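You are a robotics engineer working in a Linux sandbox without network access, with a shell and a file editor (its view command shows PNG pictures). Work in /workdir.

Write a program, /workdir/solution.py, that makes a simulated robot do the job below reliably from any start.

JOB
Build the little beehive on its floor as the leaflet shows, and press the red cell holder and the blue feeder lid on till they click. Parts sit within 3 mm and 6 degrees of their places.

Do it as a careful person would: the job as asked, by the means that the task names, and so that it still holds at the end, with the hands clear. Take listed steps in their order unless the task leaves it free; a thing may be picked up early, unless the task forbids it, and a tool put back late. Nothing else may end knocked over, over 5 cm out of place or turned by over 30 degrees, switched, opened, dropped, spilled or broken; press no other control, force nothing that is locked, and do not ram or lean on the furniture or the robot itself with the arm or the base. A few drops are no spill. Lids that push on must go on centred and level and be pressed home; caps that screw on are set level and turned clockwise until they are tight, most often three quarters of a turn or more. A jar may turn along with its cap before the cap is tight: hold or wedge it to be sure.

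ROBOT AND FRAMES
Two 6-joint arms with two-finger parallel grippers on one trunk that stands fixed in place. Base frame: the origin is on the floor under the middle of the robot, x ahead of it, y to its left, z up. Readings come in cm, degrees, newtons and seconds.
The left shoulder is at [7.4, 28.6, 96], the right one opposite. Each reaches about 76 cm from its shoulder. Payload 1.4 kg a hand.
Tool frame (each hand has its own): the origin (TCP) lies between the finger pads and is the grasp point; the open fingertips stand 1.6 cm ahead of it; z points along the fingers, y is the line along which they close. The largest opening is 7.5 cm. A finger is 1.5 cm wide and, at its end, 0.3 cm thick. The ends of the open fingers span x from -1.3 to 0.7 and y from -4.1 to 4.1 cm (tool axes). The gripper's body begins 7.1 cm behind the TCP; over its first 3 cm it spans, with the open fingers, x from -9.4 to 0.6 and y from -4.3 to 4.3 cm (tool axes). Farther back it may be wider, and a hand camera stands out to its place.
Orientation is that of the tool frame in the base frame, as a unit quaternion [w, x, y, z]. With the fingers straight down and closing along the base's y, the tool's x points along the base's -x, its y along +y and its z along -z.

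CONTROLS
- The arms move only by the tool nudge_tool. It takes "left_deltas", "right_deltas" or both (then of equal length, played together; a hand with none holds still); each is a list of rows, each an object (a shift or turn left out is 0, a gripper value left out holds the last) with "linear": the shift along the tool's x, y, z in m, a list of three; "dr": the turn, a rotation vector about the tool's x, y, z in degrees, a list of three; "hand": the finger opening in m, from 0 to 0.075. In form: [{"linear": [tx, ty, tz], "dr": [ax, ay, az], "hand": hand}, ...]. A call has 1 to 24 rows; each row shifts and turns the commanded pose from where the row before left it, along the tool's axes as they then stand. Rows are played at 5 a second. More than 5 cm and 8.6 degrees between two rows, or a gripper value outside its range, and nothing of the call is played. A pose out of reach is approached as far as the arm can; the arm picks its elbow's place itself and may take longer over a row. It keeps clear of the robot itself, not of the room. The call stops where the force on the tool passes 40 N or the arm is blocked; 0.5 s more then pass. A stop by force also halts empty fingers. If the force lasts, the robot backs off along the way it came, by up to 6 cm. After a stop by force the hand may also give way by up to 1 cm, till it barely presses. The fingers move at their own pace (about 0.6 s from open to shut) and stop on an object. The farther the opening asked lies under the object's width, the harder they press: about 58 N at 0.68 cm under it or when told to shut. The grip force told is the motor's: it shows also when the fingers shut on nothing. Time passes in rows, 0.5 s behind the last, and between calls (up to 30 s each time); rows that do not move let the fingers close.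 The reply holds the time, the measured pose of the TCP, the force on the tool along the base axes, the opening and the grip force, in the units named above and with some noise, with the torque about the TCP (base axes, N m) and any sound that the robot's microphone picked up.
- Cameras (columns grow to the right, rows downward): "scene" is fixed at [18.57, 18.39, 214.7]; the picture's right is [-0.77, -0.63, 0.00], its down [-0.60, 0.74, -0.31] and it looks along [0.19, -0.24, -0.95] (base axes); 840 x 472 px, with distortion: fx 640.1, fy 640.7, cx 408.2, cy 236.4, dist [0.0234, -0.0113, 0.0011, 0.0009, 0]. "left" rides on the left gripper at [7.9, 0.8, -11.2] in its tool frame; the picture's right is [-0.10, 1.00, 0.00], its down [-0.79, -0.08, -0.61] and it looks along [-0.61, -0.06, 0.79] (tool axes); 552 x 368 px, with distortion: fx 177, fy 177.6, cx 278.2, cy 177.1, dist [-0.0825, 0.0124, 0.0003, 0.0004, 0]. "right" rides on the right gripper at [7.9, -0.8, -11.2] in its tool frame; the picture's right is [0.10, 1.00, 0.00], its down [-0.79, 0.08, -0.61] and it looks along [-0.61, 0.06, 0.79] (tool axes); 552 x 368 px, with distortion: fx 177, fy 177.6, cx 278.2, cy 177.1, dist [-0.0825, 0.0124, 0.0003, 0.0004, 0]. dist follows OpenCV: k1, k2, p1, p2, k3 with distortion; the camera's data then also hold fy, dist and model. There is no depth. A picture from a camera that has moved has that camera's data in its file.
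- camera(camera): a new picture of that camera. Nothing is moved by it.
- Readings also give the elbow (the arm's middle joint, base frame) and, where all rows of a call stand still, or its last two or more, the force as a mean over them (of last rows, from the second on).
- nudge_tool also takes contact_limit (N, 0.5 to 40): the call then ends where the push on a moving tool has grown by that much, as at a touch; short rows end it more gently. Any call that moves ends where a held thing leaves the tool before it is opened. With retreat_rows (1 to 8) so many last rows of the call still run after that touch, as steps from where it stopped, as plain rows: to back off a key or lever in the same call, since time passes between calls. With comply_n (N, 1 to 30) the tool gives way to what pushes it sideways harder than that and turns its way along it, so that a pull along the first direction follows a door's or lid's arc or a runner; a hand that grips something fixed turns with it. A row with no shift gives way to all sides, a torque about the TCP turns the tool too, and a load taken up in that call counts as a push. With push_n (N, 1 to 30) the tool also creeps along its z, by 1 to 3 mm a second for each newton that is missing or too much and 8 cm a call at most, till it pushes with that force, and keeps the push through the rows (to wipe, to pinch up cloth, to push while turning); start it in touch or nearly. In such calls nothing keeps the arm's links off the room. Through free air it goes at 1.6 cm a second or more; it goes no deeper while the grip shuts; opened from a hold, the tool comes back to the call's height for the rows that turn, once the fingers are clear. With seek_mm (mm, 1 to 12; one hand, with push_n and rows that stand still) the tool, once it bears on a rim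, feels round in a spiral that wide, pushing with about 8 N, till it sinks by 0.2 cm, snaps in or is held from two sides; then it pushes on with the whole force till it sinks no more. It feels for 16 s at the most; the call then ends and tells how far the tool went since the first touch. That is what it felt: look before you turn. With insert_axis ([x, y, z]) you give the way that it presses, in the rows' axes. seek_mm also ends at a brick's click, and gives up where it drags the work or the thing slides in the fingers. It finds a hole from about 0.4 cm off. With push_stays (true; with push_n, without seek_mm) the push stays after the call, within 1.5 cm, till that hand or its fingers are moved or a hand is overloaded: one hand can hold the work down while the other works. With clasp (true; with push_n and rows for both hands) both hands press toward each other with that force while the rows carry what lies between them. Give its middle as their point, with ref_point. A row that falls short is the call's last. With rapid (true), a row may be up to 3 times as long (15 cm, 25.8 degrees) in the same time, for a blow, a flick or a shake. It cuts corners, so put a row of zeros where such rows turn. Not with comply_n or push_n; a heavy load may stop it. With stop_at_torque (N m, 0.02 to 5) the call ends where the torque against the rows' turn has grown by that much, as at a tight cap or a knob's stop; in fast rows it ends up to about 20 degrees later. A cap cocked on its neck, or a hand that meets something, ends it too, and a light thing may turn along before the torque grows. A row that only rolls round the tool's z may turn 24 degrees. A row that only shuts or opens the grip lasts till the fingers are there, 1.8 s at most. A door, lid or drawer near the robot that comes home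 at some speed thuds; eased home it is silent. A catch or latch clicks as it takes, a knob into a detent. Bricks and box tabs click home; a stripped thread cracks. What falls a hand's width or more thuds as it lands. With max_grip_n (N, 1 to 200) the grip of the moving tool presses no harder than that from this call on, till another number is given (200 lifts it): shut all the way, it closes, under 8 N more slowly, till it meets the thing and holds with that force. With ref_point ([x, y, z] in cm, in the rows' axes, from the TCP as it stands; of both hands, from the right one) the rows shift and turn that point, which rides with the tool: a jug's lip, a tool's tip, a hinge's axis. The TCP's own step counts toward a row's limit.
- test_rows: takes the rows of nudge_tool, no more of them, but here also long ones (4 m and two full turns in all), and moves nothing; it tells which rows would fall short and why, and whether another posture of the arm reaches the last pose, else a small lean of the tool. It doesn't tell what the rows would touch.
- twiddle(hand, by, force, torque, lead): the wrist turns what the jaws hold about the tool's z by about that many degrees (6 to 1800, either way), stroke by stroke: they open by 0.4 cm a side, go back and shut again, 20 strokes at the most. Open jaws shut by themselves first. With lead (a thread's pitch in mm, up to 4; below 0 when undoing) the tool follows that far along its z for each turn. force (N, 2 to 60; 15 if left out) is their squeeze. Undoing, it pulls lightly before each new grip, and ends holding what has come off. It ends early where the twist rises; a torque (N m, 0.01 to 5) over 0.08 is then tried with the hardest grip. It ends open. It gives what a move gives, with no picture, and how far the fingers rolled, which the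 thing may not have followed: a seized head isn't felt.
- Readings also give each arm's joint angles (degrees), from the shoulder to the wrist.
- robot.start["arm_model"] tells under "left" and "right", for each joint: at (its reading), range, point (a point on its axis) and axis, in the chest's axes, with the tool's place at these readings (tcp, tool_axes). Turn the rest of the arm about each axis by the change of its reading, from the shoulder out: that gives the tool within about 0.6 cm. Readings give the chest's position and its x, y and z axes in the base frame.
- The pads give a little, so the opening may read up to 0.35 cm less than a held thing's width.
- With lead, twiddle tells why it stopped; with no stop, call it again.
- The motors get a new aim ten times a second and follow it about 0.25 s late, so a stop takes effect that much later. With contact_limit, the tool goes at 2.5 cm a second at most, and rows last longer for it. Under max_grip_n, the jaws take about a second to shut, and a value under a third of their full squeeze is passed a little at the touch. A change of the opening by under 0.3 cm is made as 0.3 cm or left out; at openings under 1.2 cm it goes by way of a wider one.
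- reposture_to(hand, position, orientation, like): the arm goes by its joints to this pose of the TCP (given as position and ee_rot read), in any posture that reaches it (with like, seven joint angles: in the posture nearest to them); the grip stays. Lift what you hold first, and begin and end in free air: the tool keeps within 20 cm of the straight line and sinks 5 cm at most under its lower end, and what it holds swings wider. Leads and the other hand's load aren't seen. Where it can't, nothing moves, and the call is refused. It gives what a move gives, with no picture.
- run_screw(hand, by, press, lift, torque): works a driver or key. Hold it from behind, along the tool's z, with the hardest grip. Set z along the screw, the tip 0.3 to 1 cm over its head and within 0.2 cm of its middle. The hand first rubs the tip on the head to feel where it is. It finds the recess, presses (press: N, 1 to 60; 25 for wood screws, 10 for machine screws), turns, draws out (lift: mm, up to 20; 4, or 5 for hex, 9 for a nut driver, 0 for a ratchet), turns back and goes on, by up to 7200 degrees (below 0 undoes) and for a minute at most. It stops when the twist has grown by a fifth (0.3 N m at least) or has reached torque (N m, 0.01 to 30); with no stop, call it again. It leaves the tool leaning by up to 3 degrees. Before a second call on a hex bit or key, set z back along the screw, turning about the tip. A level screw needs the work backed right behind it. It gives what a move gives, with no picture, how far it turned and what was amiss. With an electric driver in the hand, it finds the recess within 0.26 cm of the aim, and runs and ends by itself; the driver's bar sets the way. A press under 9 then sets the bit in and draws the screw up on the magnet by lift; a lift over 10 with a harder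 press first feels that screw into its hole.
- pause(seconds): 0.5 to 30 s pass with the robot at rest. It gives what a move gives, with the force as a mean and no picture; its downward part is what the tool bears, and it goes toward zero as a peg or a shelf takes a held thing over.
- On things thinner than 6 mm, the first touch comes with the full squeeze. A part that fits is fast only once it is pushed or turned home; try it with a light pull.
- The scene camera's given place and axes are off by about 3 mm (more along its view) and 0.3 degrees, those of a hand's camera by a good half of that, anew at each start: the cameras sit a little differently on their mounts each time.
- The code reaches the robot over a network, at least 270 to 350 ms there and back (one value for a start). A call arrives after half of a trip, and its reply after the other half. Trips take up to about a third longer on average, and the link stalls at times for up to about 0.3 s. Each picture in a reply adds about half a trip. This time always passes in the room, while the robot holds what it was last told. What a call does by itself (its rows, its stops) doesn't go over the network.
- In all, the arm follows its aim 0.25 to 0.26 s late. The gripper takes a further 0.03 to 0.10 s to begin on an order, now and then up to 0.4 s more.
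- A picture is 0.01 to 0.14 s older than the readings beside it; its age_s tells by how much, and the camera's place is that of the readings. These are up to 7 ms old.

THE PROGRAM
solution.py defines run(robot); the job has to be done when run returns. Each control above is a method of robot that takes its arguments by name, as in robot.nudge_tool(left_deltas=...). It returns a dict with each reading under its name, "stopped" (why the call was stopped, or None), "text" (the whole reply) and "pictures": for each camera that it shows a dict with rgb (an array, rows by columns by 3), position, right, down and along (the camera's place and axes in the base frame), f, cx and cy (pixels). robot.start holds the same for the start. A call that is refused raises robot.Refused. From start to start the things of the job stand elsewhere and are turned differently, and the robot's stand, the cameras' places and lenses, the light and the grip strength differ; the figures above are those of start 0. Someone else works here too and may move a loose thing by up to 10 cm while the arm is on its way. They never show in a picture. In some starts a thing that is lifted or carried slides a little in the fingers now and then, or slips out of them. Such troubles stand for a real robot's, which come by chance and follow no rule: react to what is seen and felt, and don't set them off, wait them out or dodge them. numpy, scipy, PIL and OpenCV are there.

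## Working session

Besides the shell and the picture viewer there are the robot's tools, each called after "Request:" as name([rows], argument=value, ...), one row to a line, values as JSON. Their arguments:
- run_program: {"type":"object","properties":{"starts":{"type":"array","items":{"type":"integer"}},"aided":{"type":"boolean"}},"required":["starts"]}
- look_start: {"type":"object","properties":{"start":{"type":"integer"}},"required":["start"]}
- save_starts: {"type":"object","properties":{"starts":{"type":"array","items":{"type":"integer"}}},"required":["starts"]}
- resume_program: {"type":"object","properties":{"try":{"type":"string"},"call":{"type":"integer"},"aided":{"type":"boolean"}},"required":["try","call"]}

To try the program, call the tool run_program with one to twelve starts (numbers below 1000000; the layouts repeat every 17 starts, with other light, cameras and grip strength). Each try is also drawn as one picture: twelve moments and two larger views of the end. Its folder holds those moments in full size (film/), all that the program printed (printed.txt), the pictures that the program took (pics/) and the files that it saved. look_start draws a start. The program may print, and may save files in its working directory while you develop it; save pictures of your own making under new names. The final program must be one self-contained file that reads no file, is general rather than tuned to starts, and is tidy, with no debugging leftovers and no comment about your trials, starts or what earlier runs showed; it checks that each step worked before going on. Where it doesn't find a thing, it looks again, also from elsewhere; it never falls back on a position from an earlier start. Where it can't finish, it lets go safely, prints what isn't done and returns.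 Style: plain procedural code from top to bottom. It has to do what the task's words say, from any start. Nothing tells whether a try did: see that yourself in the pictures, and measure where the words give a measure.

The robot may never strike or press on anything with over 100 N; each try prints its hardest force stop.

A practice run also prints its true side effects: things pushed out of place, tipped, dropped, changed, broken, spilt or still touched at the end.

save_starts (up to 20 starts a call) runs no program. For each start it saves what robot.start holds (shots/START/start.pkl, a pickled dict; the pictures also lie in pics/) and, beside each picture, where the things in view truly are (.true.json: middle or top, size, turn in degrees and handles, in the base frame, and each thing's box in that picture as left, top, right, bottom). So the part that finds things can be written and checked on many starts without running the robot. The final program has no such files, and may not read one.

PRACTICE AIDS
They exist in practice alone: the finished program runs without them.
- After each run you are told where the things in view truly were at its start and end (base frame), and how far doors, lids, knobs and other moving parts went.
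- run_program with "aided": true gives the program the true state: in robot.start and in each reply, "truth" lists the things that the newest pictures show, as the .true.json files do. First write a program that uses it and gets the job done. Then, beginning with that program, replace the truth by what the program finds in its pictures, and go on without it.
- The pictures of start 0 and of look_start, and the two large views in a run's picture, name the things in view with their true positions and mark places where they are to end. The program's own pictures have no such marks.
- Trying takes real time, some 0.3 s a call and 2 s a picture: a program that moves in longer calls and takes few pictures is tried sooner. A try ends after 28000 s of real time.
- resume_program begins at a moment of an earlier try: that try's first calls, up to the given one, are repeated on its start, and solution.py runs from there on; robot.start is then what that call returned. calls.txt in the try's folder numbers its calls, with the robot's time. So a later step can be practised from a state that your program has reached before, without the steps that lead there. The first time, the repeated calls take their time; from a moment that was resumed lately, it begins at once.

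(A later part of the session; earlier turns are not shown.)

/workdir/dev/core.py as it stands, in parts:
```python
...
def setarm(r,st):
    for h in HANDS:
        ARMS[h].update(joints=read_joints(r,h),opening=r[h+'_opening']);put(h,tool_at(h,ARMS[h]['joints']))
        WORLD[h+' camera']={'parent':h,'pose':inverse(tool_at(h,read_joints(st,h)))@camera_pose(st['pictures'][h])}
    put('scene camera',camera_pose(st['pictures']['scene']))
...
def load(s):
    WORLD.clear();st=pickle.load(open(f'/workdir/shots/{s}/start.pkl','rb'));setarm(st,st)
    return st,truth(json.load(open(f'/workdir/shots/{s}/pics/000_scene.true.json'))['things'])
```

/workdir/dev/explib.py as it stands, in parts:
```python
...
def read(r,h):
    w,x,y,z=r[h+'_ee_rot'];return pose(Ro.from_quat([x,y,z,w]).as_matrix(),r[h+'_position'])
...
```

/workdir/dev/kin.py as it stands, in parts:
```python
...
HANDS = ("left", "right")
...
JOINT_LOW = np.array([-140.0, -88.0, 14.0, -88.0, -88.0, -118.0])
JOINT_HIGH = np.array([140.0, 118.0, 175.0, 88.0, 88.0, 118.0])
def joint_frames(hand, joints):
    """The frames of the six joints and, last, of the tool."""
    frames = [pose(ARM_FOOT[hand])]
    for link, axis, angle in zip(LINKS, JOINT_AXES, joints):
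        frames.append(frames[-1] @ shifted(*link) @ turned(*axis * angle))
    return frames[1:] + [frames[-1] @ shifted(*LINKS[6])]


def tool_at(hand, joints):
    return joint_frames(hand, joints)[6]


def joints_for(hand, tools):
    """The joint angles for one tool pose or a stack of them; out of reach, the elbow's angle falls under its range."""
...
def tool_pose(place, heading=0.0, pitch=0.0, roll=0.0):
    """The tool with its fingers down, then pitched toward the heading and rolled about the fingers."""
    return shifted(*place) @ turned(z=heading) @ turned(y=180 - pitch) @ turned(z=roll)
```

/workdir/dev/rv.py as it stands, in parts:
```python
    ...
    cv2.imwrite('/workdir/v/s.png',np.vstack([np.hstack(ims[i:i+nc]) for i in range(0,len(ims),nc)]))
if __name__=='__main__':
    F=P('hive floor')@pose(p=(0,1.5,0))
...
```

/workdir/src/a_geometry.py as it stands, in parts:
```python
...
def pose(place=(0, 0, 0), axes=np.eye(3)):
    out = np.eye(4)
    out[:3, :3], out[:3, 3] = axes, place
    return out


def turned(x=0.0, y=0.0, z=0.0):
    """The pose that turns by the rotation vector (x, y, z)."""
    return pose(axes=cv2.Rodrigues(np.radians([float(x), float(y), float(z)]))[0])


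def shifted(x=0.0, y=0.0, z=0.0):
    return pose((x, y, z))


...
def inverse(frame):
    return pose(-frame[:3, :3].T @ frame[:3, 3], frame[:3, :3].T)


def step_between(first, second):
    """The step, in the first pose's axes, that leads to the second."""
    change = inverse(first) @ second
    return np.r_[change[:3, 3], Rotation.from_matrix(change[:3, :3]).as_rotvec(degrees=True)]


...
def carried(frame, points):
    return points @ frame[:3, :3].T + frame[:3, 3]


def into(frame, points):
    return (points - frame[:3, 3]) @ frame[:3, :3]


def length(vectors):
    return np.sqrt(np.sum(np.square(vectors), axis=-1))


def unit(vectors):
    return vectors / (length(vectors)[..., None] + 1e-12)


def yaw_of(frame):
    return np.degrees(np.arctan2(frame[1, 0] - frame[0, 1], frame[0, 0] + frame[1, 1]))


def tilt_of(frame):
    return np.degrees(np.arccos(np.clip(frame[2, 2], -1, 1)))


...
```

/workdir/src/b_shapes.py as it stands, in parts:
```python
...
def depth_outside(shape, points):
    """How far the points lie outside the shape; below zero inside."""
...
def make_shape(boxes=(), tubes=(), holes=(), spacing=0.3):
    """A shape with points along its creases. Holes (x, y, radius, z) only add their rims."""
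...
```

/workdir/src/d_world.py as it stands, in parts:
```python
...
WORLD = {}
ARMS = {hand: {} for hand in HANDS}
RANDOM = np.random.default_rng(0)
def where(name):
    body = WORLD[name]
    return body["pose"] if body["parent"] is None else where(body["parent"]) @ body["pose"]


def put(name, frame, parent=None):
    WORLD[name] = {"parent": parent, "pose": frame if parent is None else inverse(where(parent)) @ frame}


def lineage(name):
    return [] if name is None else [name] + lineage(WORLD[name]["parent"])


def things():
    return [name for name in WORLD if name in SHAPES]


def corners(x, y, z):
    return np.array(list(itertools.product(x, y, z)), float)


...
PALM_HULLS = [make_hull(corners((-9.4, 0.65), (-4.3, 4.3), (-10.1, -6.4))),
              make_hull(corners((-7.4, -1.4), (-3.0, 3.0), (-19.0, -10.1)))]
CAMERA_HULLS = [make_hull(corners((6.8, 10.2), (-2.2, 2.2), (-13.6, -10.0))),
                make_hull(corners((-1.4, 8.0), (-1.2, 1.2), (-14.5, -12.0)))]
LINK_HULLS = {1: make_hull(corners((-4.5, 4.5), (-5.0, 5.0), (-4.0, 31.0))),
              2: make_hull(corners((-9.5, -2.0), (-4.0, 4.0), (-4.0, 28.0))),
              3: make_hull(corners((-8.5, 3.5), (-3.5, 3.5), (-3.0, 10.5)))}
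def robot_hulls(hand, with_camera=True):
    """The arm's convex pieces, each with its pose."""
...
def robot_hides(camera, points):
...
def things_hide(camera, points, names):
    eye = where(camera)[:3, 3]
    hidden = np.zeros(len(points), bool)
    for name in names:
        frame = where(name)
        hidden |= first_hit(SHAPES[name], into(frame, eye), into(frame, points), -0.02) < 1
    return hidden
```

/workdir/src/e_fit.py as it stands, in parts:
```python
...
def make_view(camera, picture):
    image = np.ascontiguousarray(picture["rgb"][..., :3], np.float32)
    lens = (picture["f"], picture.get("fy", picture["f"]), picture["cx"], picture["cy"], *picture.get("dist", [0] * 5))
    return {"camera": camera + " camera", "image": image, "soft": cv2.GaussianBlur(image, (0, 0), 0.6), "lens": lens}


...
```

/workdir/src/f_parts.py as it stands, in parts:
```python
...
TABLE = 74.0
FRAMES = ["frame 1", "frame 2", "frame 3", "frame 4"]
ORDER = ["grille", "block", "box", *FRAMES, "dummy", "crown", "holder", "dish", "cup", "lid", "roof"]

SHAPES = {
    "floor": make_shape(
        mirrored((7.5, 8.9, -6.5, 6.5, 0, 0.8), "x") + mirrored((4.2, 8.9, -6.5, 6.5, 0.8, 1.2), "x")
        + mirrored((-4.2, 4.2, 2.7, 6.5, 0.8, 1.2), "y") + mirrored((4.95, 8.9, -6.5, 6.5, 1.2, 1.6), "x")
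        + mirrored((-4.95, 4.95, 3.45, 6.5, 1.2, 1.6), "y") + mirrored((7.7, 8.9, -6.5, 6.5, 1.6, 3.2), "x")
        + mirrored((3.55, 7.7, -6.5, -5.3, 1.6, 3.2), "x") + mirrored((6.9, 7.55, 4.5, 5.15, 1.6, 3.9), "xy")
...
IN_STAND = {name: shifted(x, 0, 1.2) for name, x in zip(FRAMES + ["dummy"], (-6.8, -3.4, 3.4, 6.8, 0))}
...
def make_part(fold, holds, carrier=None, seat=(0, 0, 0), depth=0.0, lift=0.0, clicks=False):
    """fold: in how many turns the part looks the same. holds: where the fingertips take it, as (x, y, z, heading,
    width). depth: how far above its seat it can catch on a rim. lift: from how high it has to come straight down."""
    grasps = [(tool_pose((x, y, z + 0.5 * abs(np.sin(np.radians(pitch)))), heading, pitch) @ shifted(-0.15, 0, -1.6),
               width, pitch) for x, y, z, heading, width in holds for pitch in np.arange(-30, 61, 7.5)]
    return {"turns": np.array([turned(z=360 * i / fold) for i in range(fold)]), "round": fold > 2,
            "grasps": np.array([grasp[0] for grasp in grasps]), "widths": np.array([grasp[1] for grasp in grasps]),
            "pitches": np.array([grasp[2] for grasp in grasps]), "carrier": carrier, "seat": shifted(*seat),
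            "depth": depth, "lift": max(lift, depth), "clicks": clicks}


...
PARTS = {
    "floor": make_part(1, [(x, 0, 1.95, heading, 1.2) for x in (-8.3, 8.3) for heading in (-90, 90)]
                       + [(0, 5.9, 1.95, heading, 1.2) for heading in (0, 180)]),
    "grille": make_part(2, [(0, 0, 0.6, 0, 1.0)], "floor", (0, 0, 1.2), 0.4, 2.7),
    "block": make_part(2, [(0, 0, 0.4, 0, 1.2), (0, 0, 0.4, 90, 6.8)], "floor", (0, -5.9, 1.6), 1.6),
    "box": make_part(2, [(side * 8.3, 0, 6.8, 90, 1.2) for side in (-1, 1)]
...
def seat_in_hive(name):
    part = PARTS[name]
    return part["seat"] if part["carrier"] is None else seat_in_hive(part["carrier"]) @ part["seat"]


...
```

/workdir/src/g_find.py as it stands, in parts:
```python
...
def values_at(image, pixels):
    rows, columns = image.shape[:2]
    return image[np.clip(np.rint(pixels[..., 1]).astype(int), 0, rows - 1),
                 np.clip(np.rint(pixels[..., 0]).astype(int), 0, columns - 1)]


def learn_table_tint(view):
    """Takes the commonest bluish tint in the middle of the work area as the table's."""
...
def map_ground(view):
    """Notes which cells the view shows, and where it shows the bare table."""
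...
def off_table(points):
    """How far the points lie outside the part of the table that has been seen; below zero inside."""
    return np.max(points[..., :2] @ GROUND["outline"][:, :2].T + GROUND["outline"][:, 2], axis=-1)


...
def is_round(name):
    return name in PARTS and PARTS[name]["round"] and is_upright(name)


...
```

```bash
cd /workdir; export OMP_NUM_THREADS=1 OPENBLAS_NUM_THREADS=1
cat > src/h_plan.py <<'E'


# ----------------------------------------------------------------------------------------------------------- planning
# Choices are weighed by costs; BARRED or more means that it can't be done.

BARRED = 100.0
REST = {"left": np.array([15.0, -32, 110, 78, 0, 0]), "right": np.array([-15.0, -32, 110, 78, 0, 0])}
TRUNK = make_shape([(-20, 9, -36, 36, 0, 95), (-20, 12, -14, 14, 95, 160)], spacing=20)


def skin(hulls, spacing):
    """Points all over these convex pieces."""
    points = []
    for face in np.vstack([hull["faces"] for hull in hulls]):
        count = int(np.ceil(length(face - np.roll(face, 1, axis=0)).max() / spacing))
        points += [(i, j, count - i - j) @ face / count for i in range(count + 1) for j in range(count + 1 - i)]
    points = np.array(points)
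    spread = np.unique(np.round(points / spacing), axis=0, return_index=True)[1]
    return np.vstack([points[spread]] + [hull["corners"] for hull in hulls])


FINGER_SKIN = np.vstack([skin(FINGER_HULLS[:1], 0.5), skin(FINGER_HULLS[1:], 1.2)])
PALM_SKIN = skin(PALM_HULLS + CAMERA_HULLS, 2.0)
LINK_SKINS = {index: skin([LINK_HULLS[index]], 5.0) for index in (2, 3)}
HAND_MARGINS = np.r_[np.tile(0.07 * (1.6 - FINGER_SKIN[:, 2]), 2), np.full(len(PALM_SKIN), 1.0)]


def hand_points(opening):
    finger = FINGER_SKIN + (0, opening / 2, 0)
    return np.vstack([finger, finger * (1, -1, 1), PALM_SKIN])


def outside_bounds(shape, points):
    return length(np.maximum(np.maximum(shape["low"] - points, points - shape["high"]), 0))


def hand_room(tool, opening, names):
    """The least room, up to 1 cm, that the hand has beyond its margins."""
    points = carried(tool, hand_points(opening))
    room = min(1.0, np.min(points[:, 2] - TABLE + 0.7 - 1.7 * HAND_MARGINS.clip(0.4)) + 0.3)
    for name in names:
        local = into(where(name), points)
        near = outside_bounds(SHAPES[name], local) < HAND_MARGINS + room
        if near.any():
            room = min(room, np.min(depth_outside(SHAPES[name], local[near]) - HAND_MARGINS[near]))
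    return room


def strain(hand, tools):
    """The cost of tool poses for the arm's joints."""
    joints = joints_for(hand, tools)
    room = np.minimum(joints - JOINT_LOW, JOINT_HIGH - joints)
    room[..., 2] = np.minimum(joints[..., 2] - JOINT_LOW[2], 3 * (JOINT_HIGH[2] - joints[..., 2]) - 30)
    tight = np.maximum(1 - room / (40, 40, 60, 18, 70, 35), 0)
    return tight ** 2 @ (3, 3, 6, 2, 3, 3) + BARRED * (room < (5, 5, 13, 3, 8, 6)).any(axis=-1)


def grasp_strain(hand, name, frames):
    """The cost of holding a part at these poses and lifting it, for each of its turns and grasps."""
    part = PARTS[name]
    tools = frames[..., None, None, :, :] @ part["turns"][:, None] @ part["grasps"]
    lifted = strain(hand, shifted(z=part["lift"] + 2) @ tools)
    return strain(hand, tools) + np.where(lifted < BARRED, lifted / 2, lifted) + part["costs"]


def rough_cost(name, starts, goals):
    """The cost of taking a part from start to goal poses in one grasp, with no regard to what is in the way."""
    return np.min([(grasp_strain(hand, name, starts).min(axis=-2) / 2 + grasp_strain(hand, name, goals).min(axis=-2))
                   .clip(0, BARRED).min(axis=-1) + BARRED * 0 for hand in HANDS], axis=0)
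E
python - <<'E'
import re
s=open('src/f_parts.py').read()
s=s.replace('''"pitches": np.array([grasp[2] for grasp in grasps]), "carrier"''','''"costs": np.array([(grasp[2] / 55) ** 2 for grasp in grasps]), "carrier"''')
open('src/f_parts.py','w').write(s)
E
cat > dev/t.py <<'E'
from core import *
def setw(s):
    st,T=load(s)
    if 'stand' not in T: T['stand']=T['dummy']@shifted(z=-1.2)
    for n,p in T.items(): put(n,p)
    return T
def rc(name,a,b):
    out=[]
    for h in HANDS:
        p=grasp_strain(h,name,a).min(axis=-2);p=np.where(p<BARRED,p/2,p)
        out.append((p+grasp_strain(h,name,b).min(axis=-2)).min(axis=-1))
    return np.min(out,axis=0).clip(0,30)
G=corners(np.arange(36,66,3.),np.arange(-18,19,3.),np.arange(0,360,15.))
F=np.array([shifted(x,y,74)@turned(z=a) for x,y,a in G])
for s in range(17):
    T=setw(s);t=time.time()
    c=np.array([rc(n,T[n],T['floor']@seat_in_hive(n)) for n in ORDER])
    C=np.array([rc(n,T[n],F@seat_in_hive(n)) for n in ORDER]);m=rc('floor',T['floor'],F)
    tot=C.sum(0)+m;i=tot.argmin()
    print(s,'stay',np.round(c).astype(int),'best',G[i],np.round(C[:,i]).astype(int),round(m[i]),round(time.time()-t))
E
python dev/t.py
```

```text
0 stay [30  0  1  1  1  1  1  1  1  1  1  1  2 30] best [ 36.  -9. 300.] [0 0 0 0 0 0 0 0 0 0 0 0 0 1] 0 13
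1 stay [ 1  1  1  5 30 30 30 30 30  2  1  1  2 30] best [ 36.  -3. 135.] [0 0 0 0 0 0 0 0 0 0 0 0 0 2] 1 13
2 stay [ 4  1  1  1  1  2  2  2 30  1  1  1  3 30] best [ 36.  -3. 135.] [0 0 0 0 0 0 0 0 0 0 0 0 0 3] 0 13
3 stay [ 0  0  0  2  1  1  1  0  1  0  1  1  1 30] best [ 36.   0. 315.] [0 0 0 0 0 0 0 0 0 0 0 0 0 0] 0 13
4 stay [30  0  1  3  2  1  1  1  1  1  1  1  2 30] best [ 36.  -6. 300.] [0 0 0 0 0 0 0 0 0 0 0 0 0 0] 0 14
5 stay [0 0 0 1 1 1 0 0 1 0 0 1 0 3] best [ 36.   0. 315.] [0 0 0 0 0 0 0 0 0 0 0 1 0 0] 0 13
6 stay [1 1 1 1 1 1 1 2 2 1 0 0 1 3] best [ 36.  -3. 345.] [0 0 1 0 0 0 0 0 0 0 0 0 0 0] 0 14
7 stay [ 0  0  1 30 30 30 30  1  4  0  1  1  2 30] best [ 36.  -9. 300.] [0 0 1 0 0 0 0 0 0 0 0 0 0 2] 0 13
8 stay [30  2  2 30 30 30  5  4  5  1  3  3 30 30] best [ 36.   0. 315.] [ 0  0  1  0  0  0  0  0  0  0  0  0  0 30] 1 13
9 stay [1 1 0 1 1 1 0 0 1 0 0 0 1 3] best [ 36.   0. 330.] [0 1 0 0 0 0 0 0 0 0 0 0 0 1] 0 13
10 stay [ 1  0  0  1  2  2  4 30  2  1  1  0  1  3] best [ 36.   0. 315.] [0 0 0 0 0 0 0 0 0 0 0 0 0 2] 0 13
11 stay [30  0  1  1  1  1  1  1  1  1  1  1  2 30] best [ 36.  -3. 315.] [ 0  0  1  0  0  0  0  0  0  0  0  0  0 30] 1 13
12 stay [ 6  0  1  2  1  1  1  1  1  1  1  1  1 30] best [ 36.   0. 315.] [0 0 0 0 0 0 0 0 0 0 0 0 0 1] 0 13
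13 stay [0 1 0 0 0 0 0 0 3 0 0 0 1 2] best [ 36.  -3. 135.] [0 0 0 0 0 0 0 0 0 0 0 0 0 0] 0 13
14 stay [ 0  1  0 30 30 30  2  1 30  0  1  1  3  2] best [ 36.  -3. 135.] [0 0 0 0 0 0 0 0 0 0 0 1 0 0] 0 14
15 stay [ 1  1  2 30 30 30 30 30 30  1  2  1  4 30] best [ 36.  -6. 270.] [ 0  0  1  0  0  0  0  0  0  0  0  0  0 30] 1 14
16 stay [ 1  1  6 30 30 30 30 30 30  2  1  1  2  4] best [ 36.  -6. 105.] [0 0 1 0 0 0 0 0 0 0 0 0 0 1] 1 13
```

```bash
cd /workdir; export OMP_NUM_THREADS=1 OPENBLAS_NUM_THREADS=1
python - <<'E'
s=open('src/h_plan.py').read()
s=s[:s.index('def hand_room')]
s=s.replace('''LINK_SKINS = {index: skin([LINK_HULLS[index]], 5.0) for index in (2, 3)}
''','''HAND_SKIN = skin(PALM_HULLS + CAMERA_HULLS, 4.0)
LINK_SKINS = {index: skin([LINK_HULLS[index]], 7.0) for index in (2, 3)}
''')
s+='''def hand_room(tool, opening, names):
    """The least room, up to 1 cm, that the hand has beyond its margins."""
    points = carried(tool, hand_points(opening))
    room = min(1.0, np.min(points[:, 2] - HAND_MARGINS) - TABLE + 0.1)
    for name in names:
        local = into(where(name), points)
        near = outside_bounds(SHAPES[name], local) < HAND_MARGINS + room
        if near.any():
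            room = min(room, np.min(depth_outside(SHAPES[name], local[near]) - HAND_MARGINS[near]))
    return room


def crowding(tool, opening, names):
    """The cost of a hand's nearness to these things."""
    room = hand_room(tool, opening, names)
    return BARRED if room < -0.15 else 8 * max(0.3 - room, 0)


def strain(hand, tools):
    """The cost of tool poses for the arm's joints."""
    joints = joints_for(hand, tools)
    room = np.minimum(joints - JOINT_LOW, JOINT_HIGH - joints)
    room[..., 2] = np.minimum(joints[..., 2] - JOINT_LOW[2], 3 * (JOINT_HIGH[2] - joints[..., 2]) - 30)
    tight = np.maximum(1 - room / (40, 40, 60, 18, 70, 35), 0)
    return tight ** 2 @ (3, 3, 6, 2, 3, 3) + BARRED * (room < (5, 5, 13, 3, 8, 6)).any(axis=-1)


def grasp_strain(hand, name, frames):
    """The cost of holding a part at these poses and lifting it, for each of its turns and grasps."""
    part = PARTS[name]
    tools = frames[..., None, None, :, :] @ part["turns"][:, None] @ part["grasps"]
    lifted = strain(hand, shifted(z=part["lift"] + 2) @ tools)
    return strain(hand, tools) + np.where(lifted < BARRED, lifted / 2, lifted) + part["costs"]


def rough_cost(name, starts, goals):
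    """The cost of taking a part from start to goal poses in one grasp, whatever stands in the way."""
    return np.min([(0.6 * grasp_strain(hand, name, starts).min(axis=-2) + grasp_strain(hand, name, goals).min(axis=-2))
                   .min(axis=-1) for hand in HANDS], axis=0)


def others_than(name):
    return [other for other in things() if name not in lineage(other)]


def plan_grasp(name, goal):
    """The best hand, grasp and opening to take a part from where it is to the goal; None if there is none."""
    part, ends = PARTS[name], (where(name), goal)
    costs = np.array([[grasp_strain(hand, name, end) for hand in HANDS] for end in ends])
    openings = {}
    while True:
        totals = 0.6 * costs[0].min(axis=1) + costs[1].min(axis=1)
        side, index = np.unravel_index(totals.argmin(), totals.shape)
        if totals[side, index] >= BARRED / 2:
            return None
        keys = [(end, costs[end, side, :, index].argmin(), index) for end in (0, 1)]
        width = part["widths"][index]
        if all(key in openings for key in keys):
            return {"cost": totals[side, index], "hand": HANDS[side], "opening": openings[keys[0]], "width": width,
                    "grasp": part["turns"][keys[0][1]] @ part["grasps"][index]}
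        end, turn, _ = key = next(key for key in keys if key not in openings)
        tool = ends[end] @ part["turns"][turn] @ part["grasps"][index]
        if end == 0:
            cost, openings[key] = min((crowding(tool, opening, things()) + max(width + 2.4 - opening, 0), opening)
                                      for opening in np.minimum(width + np.array([2.4, 1.6, 1.0]), 7.5))
        else:
            cost, openings[key] = crowding(tool, width + 0.6, others_than(name)), None
        costs[end, :, turn, index] += cost


def footprint(name, margin):
    low, high = SHAPES[name]["low"] - margin, SHAPES[name]["high"] + margin
    return corners(*(np.linspace(low[i], high[i], int((high[i] - low[i]) / 1.5) + 2) for i in (0, 1)), (0.5,))


def table_poses(xs, ys, turns):
    return np.array([shifted(x, y, TABLE) @ turned(z=turn) for x, y, turn in corners(xs, ys, turns)])


def spread_over(frames, points):
    return np.einsum("nij,mj->nmi", frames[:, :3, :3], points) + frames[:, None, :3, 3]


def gaps_to(name, frame, points):
    """How near each set of points comes to a thing at that pose."""
    return outside_bounds(SHAPES[name], into(frame, points)).min(axis=-1)


def on_free_table(points):
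    """Whether each set of points lies on the table, and where nothing unknown stands."""
    known = GROUND["bare"].copy()
    for name in things():
        known |= outside_bounds(SHAPES[name], into(where(name), CELLS)) < 2.5 + SHAPES[name]["high"][2] / 3
    known = cv2.morphologyEx(known.reshape(90, -1).astype(np.uint8), cv2.MORPH_CLOSE, np.ones((2, 2)))
    return (values_at(known, (points[..., :2] - CELLS[0, :2])[..., ::-1]) & (off_table(points) < -0.5)).all(axis=-1)


def site_points(sites):
    """The table that the hive needs at these poses of its floor."""
    return spread_over(sites, np.vstack([footprint("floor", 0.3), footprint("roof", 0.3)]))


def choose_site():
    """Where the hive is best built, and the small parts that lie in the way there."""
    sites = np.vstack([where("floor")[None], table_poses(np.arange(32, 60, 2), np.arange(-18, 15, 2), range(0, 360, 15))])
    points, costs, in_way = site_points(sites), np.r_[0, np.full(len(sites) - 1, 4.0)], {}
    for name in others_than("floor"):
        gaps = gaps_to(name, where(name), points)
        if name in SMALL:
            in_way[name] = gaps < 1.5
            costs += np.where(in_way[name], 2.5, 0.3 * np.maximum(4 - gaps, 0))
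        elif WORLD[name]["parent"] is None:
            costs += np.where(gaps < 1, BARRED, 0.6 * np.maximum(4 - gaps, 0))
    costs[1:] += BARRED * ~on_free_table(points[1:])
    order = np.r_[0, 1 + np.flatnonzero(costs[1:] < BARRED)]
    costs[order[1:]] += rough_cost("floor", sites[0], sites[order[1:]])
    for name in ("grille", "block", "box", FRAMES[0], FRAMES[2], "dummy", "crown", "lid", "roof"):
        seats = sites[order] @ seat_in_hive(name)
        at_seat = np.min([grasp_strain(hand, name, seats).min(axis=(1, 2)) for hand in HANDS], axis=0)
        direct = rough_cost(name, where(name), seats) if name in WORLD else at_seat
        costs[order] += np.minimum(direct, at_seat + 9) * (1.7 if name in IN_STAND else 1)
    best = order[costs[order].argmin()]
    return sites[best], [name for name in in_way if in_way[name][best]]


def choose_spot(name, site):
    """A free pose on the table, off the hive's site, that a part can be put at and taken on from; None for none."""
    spots = table_poses(np.arange(22, 62, 2.5), np.arange(-45, 46, 2.5), [0] if is_round(name) else range(0, 180, 30))
    points = spread_over(spots, footprint(name, 0.3))
    gaps = np.min([gaps_to(other, where(other), points) for other in others_than(name)]
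                  + [gaps_to(other, site, points) - 1 for other in ("floor", "roof")], axis=0)
    free = (gaps > 1.5) & on_free_table(points)
    spots, seat = spots[free], site @ seat_in_hive(name)
    costs = rough_cost(name, where(name), spots) + rough_cost(name, spots, seat) + 0.5 * np.maximum(7 - gaps[free], 0)
    return next((spots[i] for i in np.argsort(costs)[:15] if costs[i] < BARRED / 2 and plan_grasp(name, spots[i])), None)


def other_hand(hand):
    return HANDS[hand == "left"]


def held_by(hand):
    return [name for name in things() if hand in lineage(name)]


def way_cost(hand, postures, other_hulls):
    """For each posture: the cost of coming near to things, the table, the trunk and the other arm."""
    tool = inverse(where(hand))
    load = [carried(tool @ where(name), SHAPES[name]["points"][::1 + len(SHAPES[name]["points"]) // 90])
            for name in held_by(hand)]
    own = np.vstack([HAND_SKIN, corners((-1, 0.7), np.array([-0.5, 0.5]) * ARMS[hand]["opening"], (-3, 1.6))] + load)
    points = spread_over(np.array([true_tool(hand, joints) for joints in postures]), own)
    frames = np.array([joint_frames(hand, joints) for joints in postures])
    whole = np.hstack([points] + [spread_over(frames[:, index], part) for index, part in LINK_SKINS.items()])
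    gaps = [gaps_to(name, where(name), whole) for name in things() if hand not in lineage(name)]
    gaps.append(depth_outside(TRUNK, points.reshape(-1, 3)).reshape(len(postures), -1).min(axis=1))
    for hull, frame in other_hulls:
        gaps.append((into(frame, whole) @ hull["planes"][:, :3].T + hull["planes"][:, 3]).max(axis=2).min(axis=1) - 1.5)
    gaps, height = np.min(gaps, axis=0), points[..., 2].min(axis=1) - TABLE
    return np.maximum(3.5 - gaps, 0) ** 2 + 20 * (np.minimum(gaps, height) < 0.5) + np.maximum(11 - height, 0) / 5


def postures_along(hand, corners_of_way, shift, turn):
    """Postures along straight joint moves, no more than about a shift and a turn of the tool apart."""
    postures = []
    for first, second in zip(corners_of_way, corners_of_way[1:]):
        tools = [tool_at(hand, joints) for joints in np.linspace(first, second, 7)]
        steps = np.array([step_between(*pair) for pair in zip(tools, tools[1:])])
        count = 6 * max(length(steps[:, :3]).max() / shift, length(steps[:, 3:]).max() / turn)
        postures += list(np.linspace(first, second, int(np.ceil(count)) + 1)[1:])
    return postures


def plan_way(hand, goal):
    """The corners of the clearest way, in joint angles, from the arm's posture to the goal."""
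    start, hulls = ARMS[hand]["joints"], robot_hulls(other_hand(hand))
    best = np.inf, None
    for first, second, drawn_in in sorted(itertools.product((0, 12, 28), (0, 12, 28), (0, 0.45)), key=sum):
        vias = [np.clip(end + rise * np.array([0, -1, 0, 1, 0, 0]), JOINT_LOW + 3, JOINT_HIGH - 3)
                for end, rise in ((start, first), (goal, second))]
        vias[1:1] = [(1 - drawn_in) * (vias[0] + vias[1]) / 2 + drawn_in * REST[hand]] if drawn_in else []
        effort = (first + second + 60 * drawn_in) / 20
        if effort < best[0]:
            way = [start, *vias, goal]
            cost = effort + way_cost(hand, postures_along(hand, way, 3, 12) + [goal], hulls).sum()
            best = min(best, (cost, way), key=lambda pair: pair[0])
    return best[1]


def assume(hand, joints):
    ARMS[hand]["joints"] = joints
    put(hand, true_tool(hand, joints))


def plan_watch(worker, name, drop):
    """The posture from which the other hand's camera best sees a part in the worker's hand come down by drop."""
    hand, now = other_hand(worker), {side: ARMS[side]["joints"] for side in HANDS}
    hulls = robot_hulls(worker)
    assume(worker, joints_to_read(worker, shifted(z=-drop) @ where(worker)))
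    hulls += robot_hulls(worker)
    low, high = SHAPES[name]["low"], SHAPES[name]["high"]
    points = carried(where(name), corners(*np.linspace(low, high, 4).T))
    target, best_range = points.mean(axis=0), 19 + 0.35 * length(high - low)
    options = corners(np.arange(-180, 180, 15), (25, 40, 55, 70), (-80, -40, 0, 40, 80))
    sights = np.array([tool_pose(target, *option) for option in options])
    ranges = np.repeat(best_range + np.array([0, 4, 9, 16]), len(options))
    sights = np.tile(sights, (4, 1, 1))
    tools = sights @ turned(y=6) @ shifted(*-WORLD[hand + " camera"]["pose"][:3, 3])
    tools[:, :3, 3] -= ranges[:, None] * sights[:, :3, 2]
    alike = sights[:, :3, 2] @ unit(target - where(worker + " camera")[:3, 3])
    costs = strain(hand, tools) / 2 + (ranges - best_range) / 4 + 4 * alike ** 2 + 6 * (sights[:, 2, 2] + 0.65) ** 2
    best = np.inf, REST[hand]
    for index in np.argsort(costs)[:150]:
        if costs[index] < min(best[0], BARRED / 2):
            joints = joints_to_read(hand, tools[index])
            assume(hand, joints)
            hidden = robot_hides(hand + " camera", points) | things_hide(hand + " camera", points, loose_things())
            cost = costs[index] + 8 * hidden.mean() + 3 * way_cost(hand, [joints], hulls)[0]
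            best = min(best, (cost, joints), key=lambda pair: pair[0])
    for side in HANDS:
        assume(side, now[side])
    return best[1]
'''
open('src/h_plan.py','w').write(s)
s=open('src/f_parts.py').read()
s=s.replace('''ORDER = [''','''SMALL = ["grille", "block", "holder", "dish", "cup", "lid"]
ORDER = [''')
s=s.replace('''make_part(1, [(x, 0, 1.95, heading, 1.2) for x in (-8.3, 8.3) for heading in (-90, 90)]''','''make_part(1, [(x, -0.4, 1.95, heading, 1.2) for x in (-8.3, 8.3) for heading in (-90, 90)]''')
open('src/f_parts.py','w').write(s)
s=open('src/d_world.py').read()
s=s.replace('''ARMS = {hand: {} for hand in HANDS}''','''ARMS = {hand: {"error": np.zeros(9)} for hand in HANDS}''')
s=s.replace('''def corners(x''','''def loose_things():
    return [name for name in things() if WORLD[name]["parent"] is None and name != "floor"]


def true_tool(hand, joints):
    """Where the tool truly is at these readings. An arm's error is six joint angles and a shift."""
    error = ARMS[hand]["error"]
    return shifted(*error[6:]) @ tool_at(hand, joints + error[:6])


def joints_to_read(hand, tool):
    error = ARMS[hand]["error"]
    return joints_for(hand, shifted(*-error[6:]) @ tool) - error[:6]


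def corners(x''')
open('src/d_world.py','w').write(s)
E
cat > dev/tp.py <<'E'
from core import *
def setw(s):
    st,T=load(s)
    if 'stand' not in T: T['stand']=T['dummy']@shifted(z=-1.2)
    put('stand',T['stand'])
    for n,p in T.items(): put(n,p,'stand' if n in IN_STAND else None)
    v=make_view('scene',st['pictures']['scene']);learn_table_tint(v);GROUND['bare'][:]=0;map_ground(v)
    for h in HANDS:
        u=make_view(h,st['pictures'][h]);learn_table_tint(u);map_ground(u)
    GROUND['bare']|=(CELLS[:,0]>T['grille'][0,3]-4)&(CELLS[:,0]<62)&(abs(CELLS[:,1])<40)
    for h in HANDS: assume(h,REST[h])
    return T
if __name__=='__main__':
  for s in map(int,sys.argv[1:]):
    T=setw(s);t=time.time();site,way=choose_site();out=[f'{s} site {site[0,3]:.0f},{site[1,3]:.0f},{yaw_of(site):.0f} {time.time()-t:.0f}s']
    for n in way:
        p=choose_spot(n,site);out.append(f'{n}->'+('None' if p is None else f'{p[0,3]:.0f},{p[1,3]:.0f}'))
        if p is not None: put(n,p)
    g=plan_grasp('floor',site);out.append('floor '+(f"{g['hand'][0]}{g['cost']:.0f}" if g else 'X'));put('floor',site)
    for n in ORDER:
        seat=site@seat_in_hive(n);g=plan_grasp(n,seat)
        out.append(n[:2]+':'+(f"{g['hand'][0]}{g['cost']:.0f}/{180-tilt_of(g['grasp']):.0f}" if g else 'X'))
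        put(n,seat,PARTS[n]['carrier'])
    print(' '.join(out),f'{time.time()-t:.0f}s',flush=True)
E
(python dev/tp.py 0 1 2 3 4 5 6 7 8 > /tmp/a & python dev/tp.py 9 10 11 12 13 14 15 16 > /tmp/b; wait); cat /tmp/a /tmp/b
```

```text
0 site 40,-10,0 4s grille->40,40 block->52,-45 dish->57,40 floor r0 gr:l1/30 bl:r0/8 bo:r1/30 fr:r1/8 fr:r1/8 fr:r1/15 fr:r0/22 du:r1/22 cr:r1/22 ho:r1/15 di:l1/22 cu:r0/8 li:l1/30 ro:l2/45 5s
1 site 56,-8,-60 3s floor r4 gr:l3/38 bl:r0/15 bo:r1/30 fr:r2/38 fr:r1/38 fr:r1/38 fr:r1/38 du:r2/38 cr:r2/45 ho:r2/45 di:r1/38 cu:X li:l1/45 ro:l3/60 3s
2 site 36,-6,-90 5s grille->47,42 block->27,-38 dish->50,10 cup->27,-25 floor r2 gr:l0/15 bl:r0/0 bo:r0/0 fr:r1/15 fr:r1/15 fr:r1/8 fr:r0/8 du:r1/8 cr:l0/22 ho:r2/15 di:l1/15 cu:r0/8 li:l0/15 ro:l4/52 6s
3 site 46,-4,-60 5s block->47,42 floor r0 gr:r0/7 bl:l0/22 bo:r0/0 fr:r2/22 fr:r1/22 fr:r1/22 fr:r0/22 du:r1/22 cr:r1/30 ho:r1/22 di:r1/22 cu:l0/22 li:l1/22 ro:l1/38 5s
4 site 48,-12,-90 4s dish->54,42 holder->42,45 floor r1 gr:r0/8 bl:r0/0 bo:r0/8 fr:r2/30 fr:r1/22 fr:r1/22 fr:r0/22 du:r1/15 cr:r0/22 ho:l3/45 di:l1/38 cu:r0/22 li:l1/38 ro:l3/60 5s
5 site 48,-5,-85 4s floor r0 gr:r0/22 bl:r0/0 bo:r0/8 fr:r2/30 fr:r1/22 fr:r1/22 fr:r0/22 du:r1/22 cr:r1/38 ho:r1/22 di:l1/30 cu:X li:l1/30 ro:l3/45 4s
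6 site 34,-6,90 5s grille->54,45 block->27,45 dish->50,-25 floor r0 gr:l0/22 bl:l0/22 bo:r1/30 fr:r1/8 fr:r0/8 fr:r1/8 fr:r0/15 du:r1/15 cr:l0/15 ho:r1/0 di:r1/0 cu:r0/8 li:l1/22 ro:l1/30 6s
7 site 44,-10,-45 3s grille->30,-42 block->52,32 holder->54,42 floor r1 gr:r0/0 bl:l0/30 bo:r1/30 fr:r1/15 fr:r0/15 fr:r1/15 fr:r0/15 du:r1/22 cr:r0/15 ho:l2/45 di:r1/8 cu:r0/15 li:l1/30 ro:l2/45 4s
8 site 44,-4,-90 3s grille->54,38 block->34,18 dish->57,-22 holder->47,-40 floor r1 gr:l0/22 bl:l0/15 bo:r1/45 fr:r2/30 fr:r1/30 fr:r1/22 fr:r0/22 du:r1/15 cr:l1/30 ho:r1/15 di:r1/22 cu:r0/22 li:l1/22 ro:X 4s
9 site 50,-6,-80 4s floor r0 gr:r1/22 bl:X bo:r0/22 fr:r2/38 fr:r1/30 fr:r1/30 fr:r0/30 du:r1/30 cr:r1/30 ho:r3/30 di:r1/30 cu:r3/22 li:l1/30 ro:l4/52 4s
10 site 36,-4,0 4s grille->57,42 block->40,45 dish->42,35 floor r0 gr:l0/22 bl:l0/22 bo:r0/0 fr:r1/8 fr:r1/8 fr:r1/15 fr:r0/15 du:r1/22 cr:r2/38 ho:r1/15 di:l1/15 cu:r0/8 li:l0/15 ro:l2/30 5s
11 site 42,-16,-90 3s grille->60,35 block->30,5 dish->37,45 holder->30,18 floor r1 gr:l1/38 bl:r0/0 bo:r2/45 fr:r1/15 fr:r0/15 fr:r1/15 fr:r0/15 du:r1/15 cr:r0/30 ho:r2/22 di:l1/38 cu:r0/22 li:l1/38 ro:X 4s
12 site 42,-6,-90 3s grille->60,35 block->32,38 dish->54,45 cup->37,30 holder->34,-40 floor r0 gr:l0/22 bl:l0/15 bo:r1/30 fr:r2/22 fr:r0/22 fr:r1/15 fr:r0/15 du:r1/15 cr:l1/30 ho:r1/8 di:l1/22 cu:l0/22 li:l1/22 ro:l1/38 3s
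13 site 42,-8,-30 7s floor r0 gr:r0/0 bl:r1/22 bo:r0/0 fr:r1/15 fr:r0/15 fr:r1/15 fr:r0/22 du:r1/22 cr:r1/30 ho:r2/30 di:r1/8 cu:r0/8 li:l1/23 ro:l1/38 7s
14 site 32,0,180 5s grille->60,45 block->40,45 floor r0 gr:l1/30 bl:l0/0 bo:r0/8 fr:r1/22 fr:r1/15 fr:r1/15 fr:r0/8 du:r1/8 cr:l0/0 ho:r1/0 di:l1/15 cu:l1/30 li:l0/15 ro:l0/22 6s
15 site 46,-4,-90 3s grille->57,42 block->40,42 holder->57,32 floor r1 gr:l1/30 bl:l0/15 bo:r1/30 fr:r2/38 fr:r1/30 fr:r1/30 fr:r0/22 du:r1/22 cr:l1/38 ho:l2/38 di:r2/38 cu:r2/38 li:l1/30 ro:X 4s
16 site 38,-6,90 2s grille->60,32 block->34,45 dish->34,35 holder->34,-45 floor r1 gr:l0/22 bl:l1/30 bo:r1/38 fr:r1/8 fr:r0/8 fr:r0/15 fr:r0/15 du:r1/22 cr:l0/22 ho:r1/15 di:l1/30 cu:r0/22 li:l1/30 ro:l1/38 3s
```

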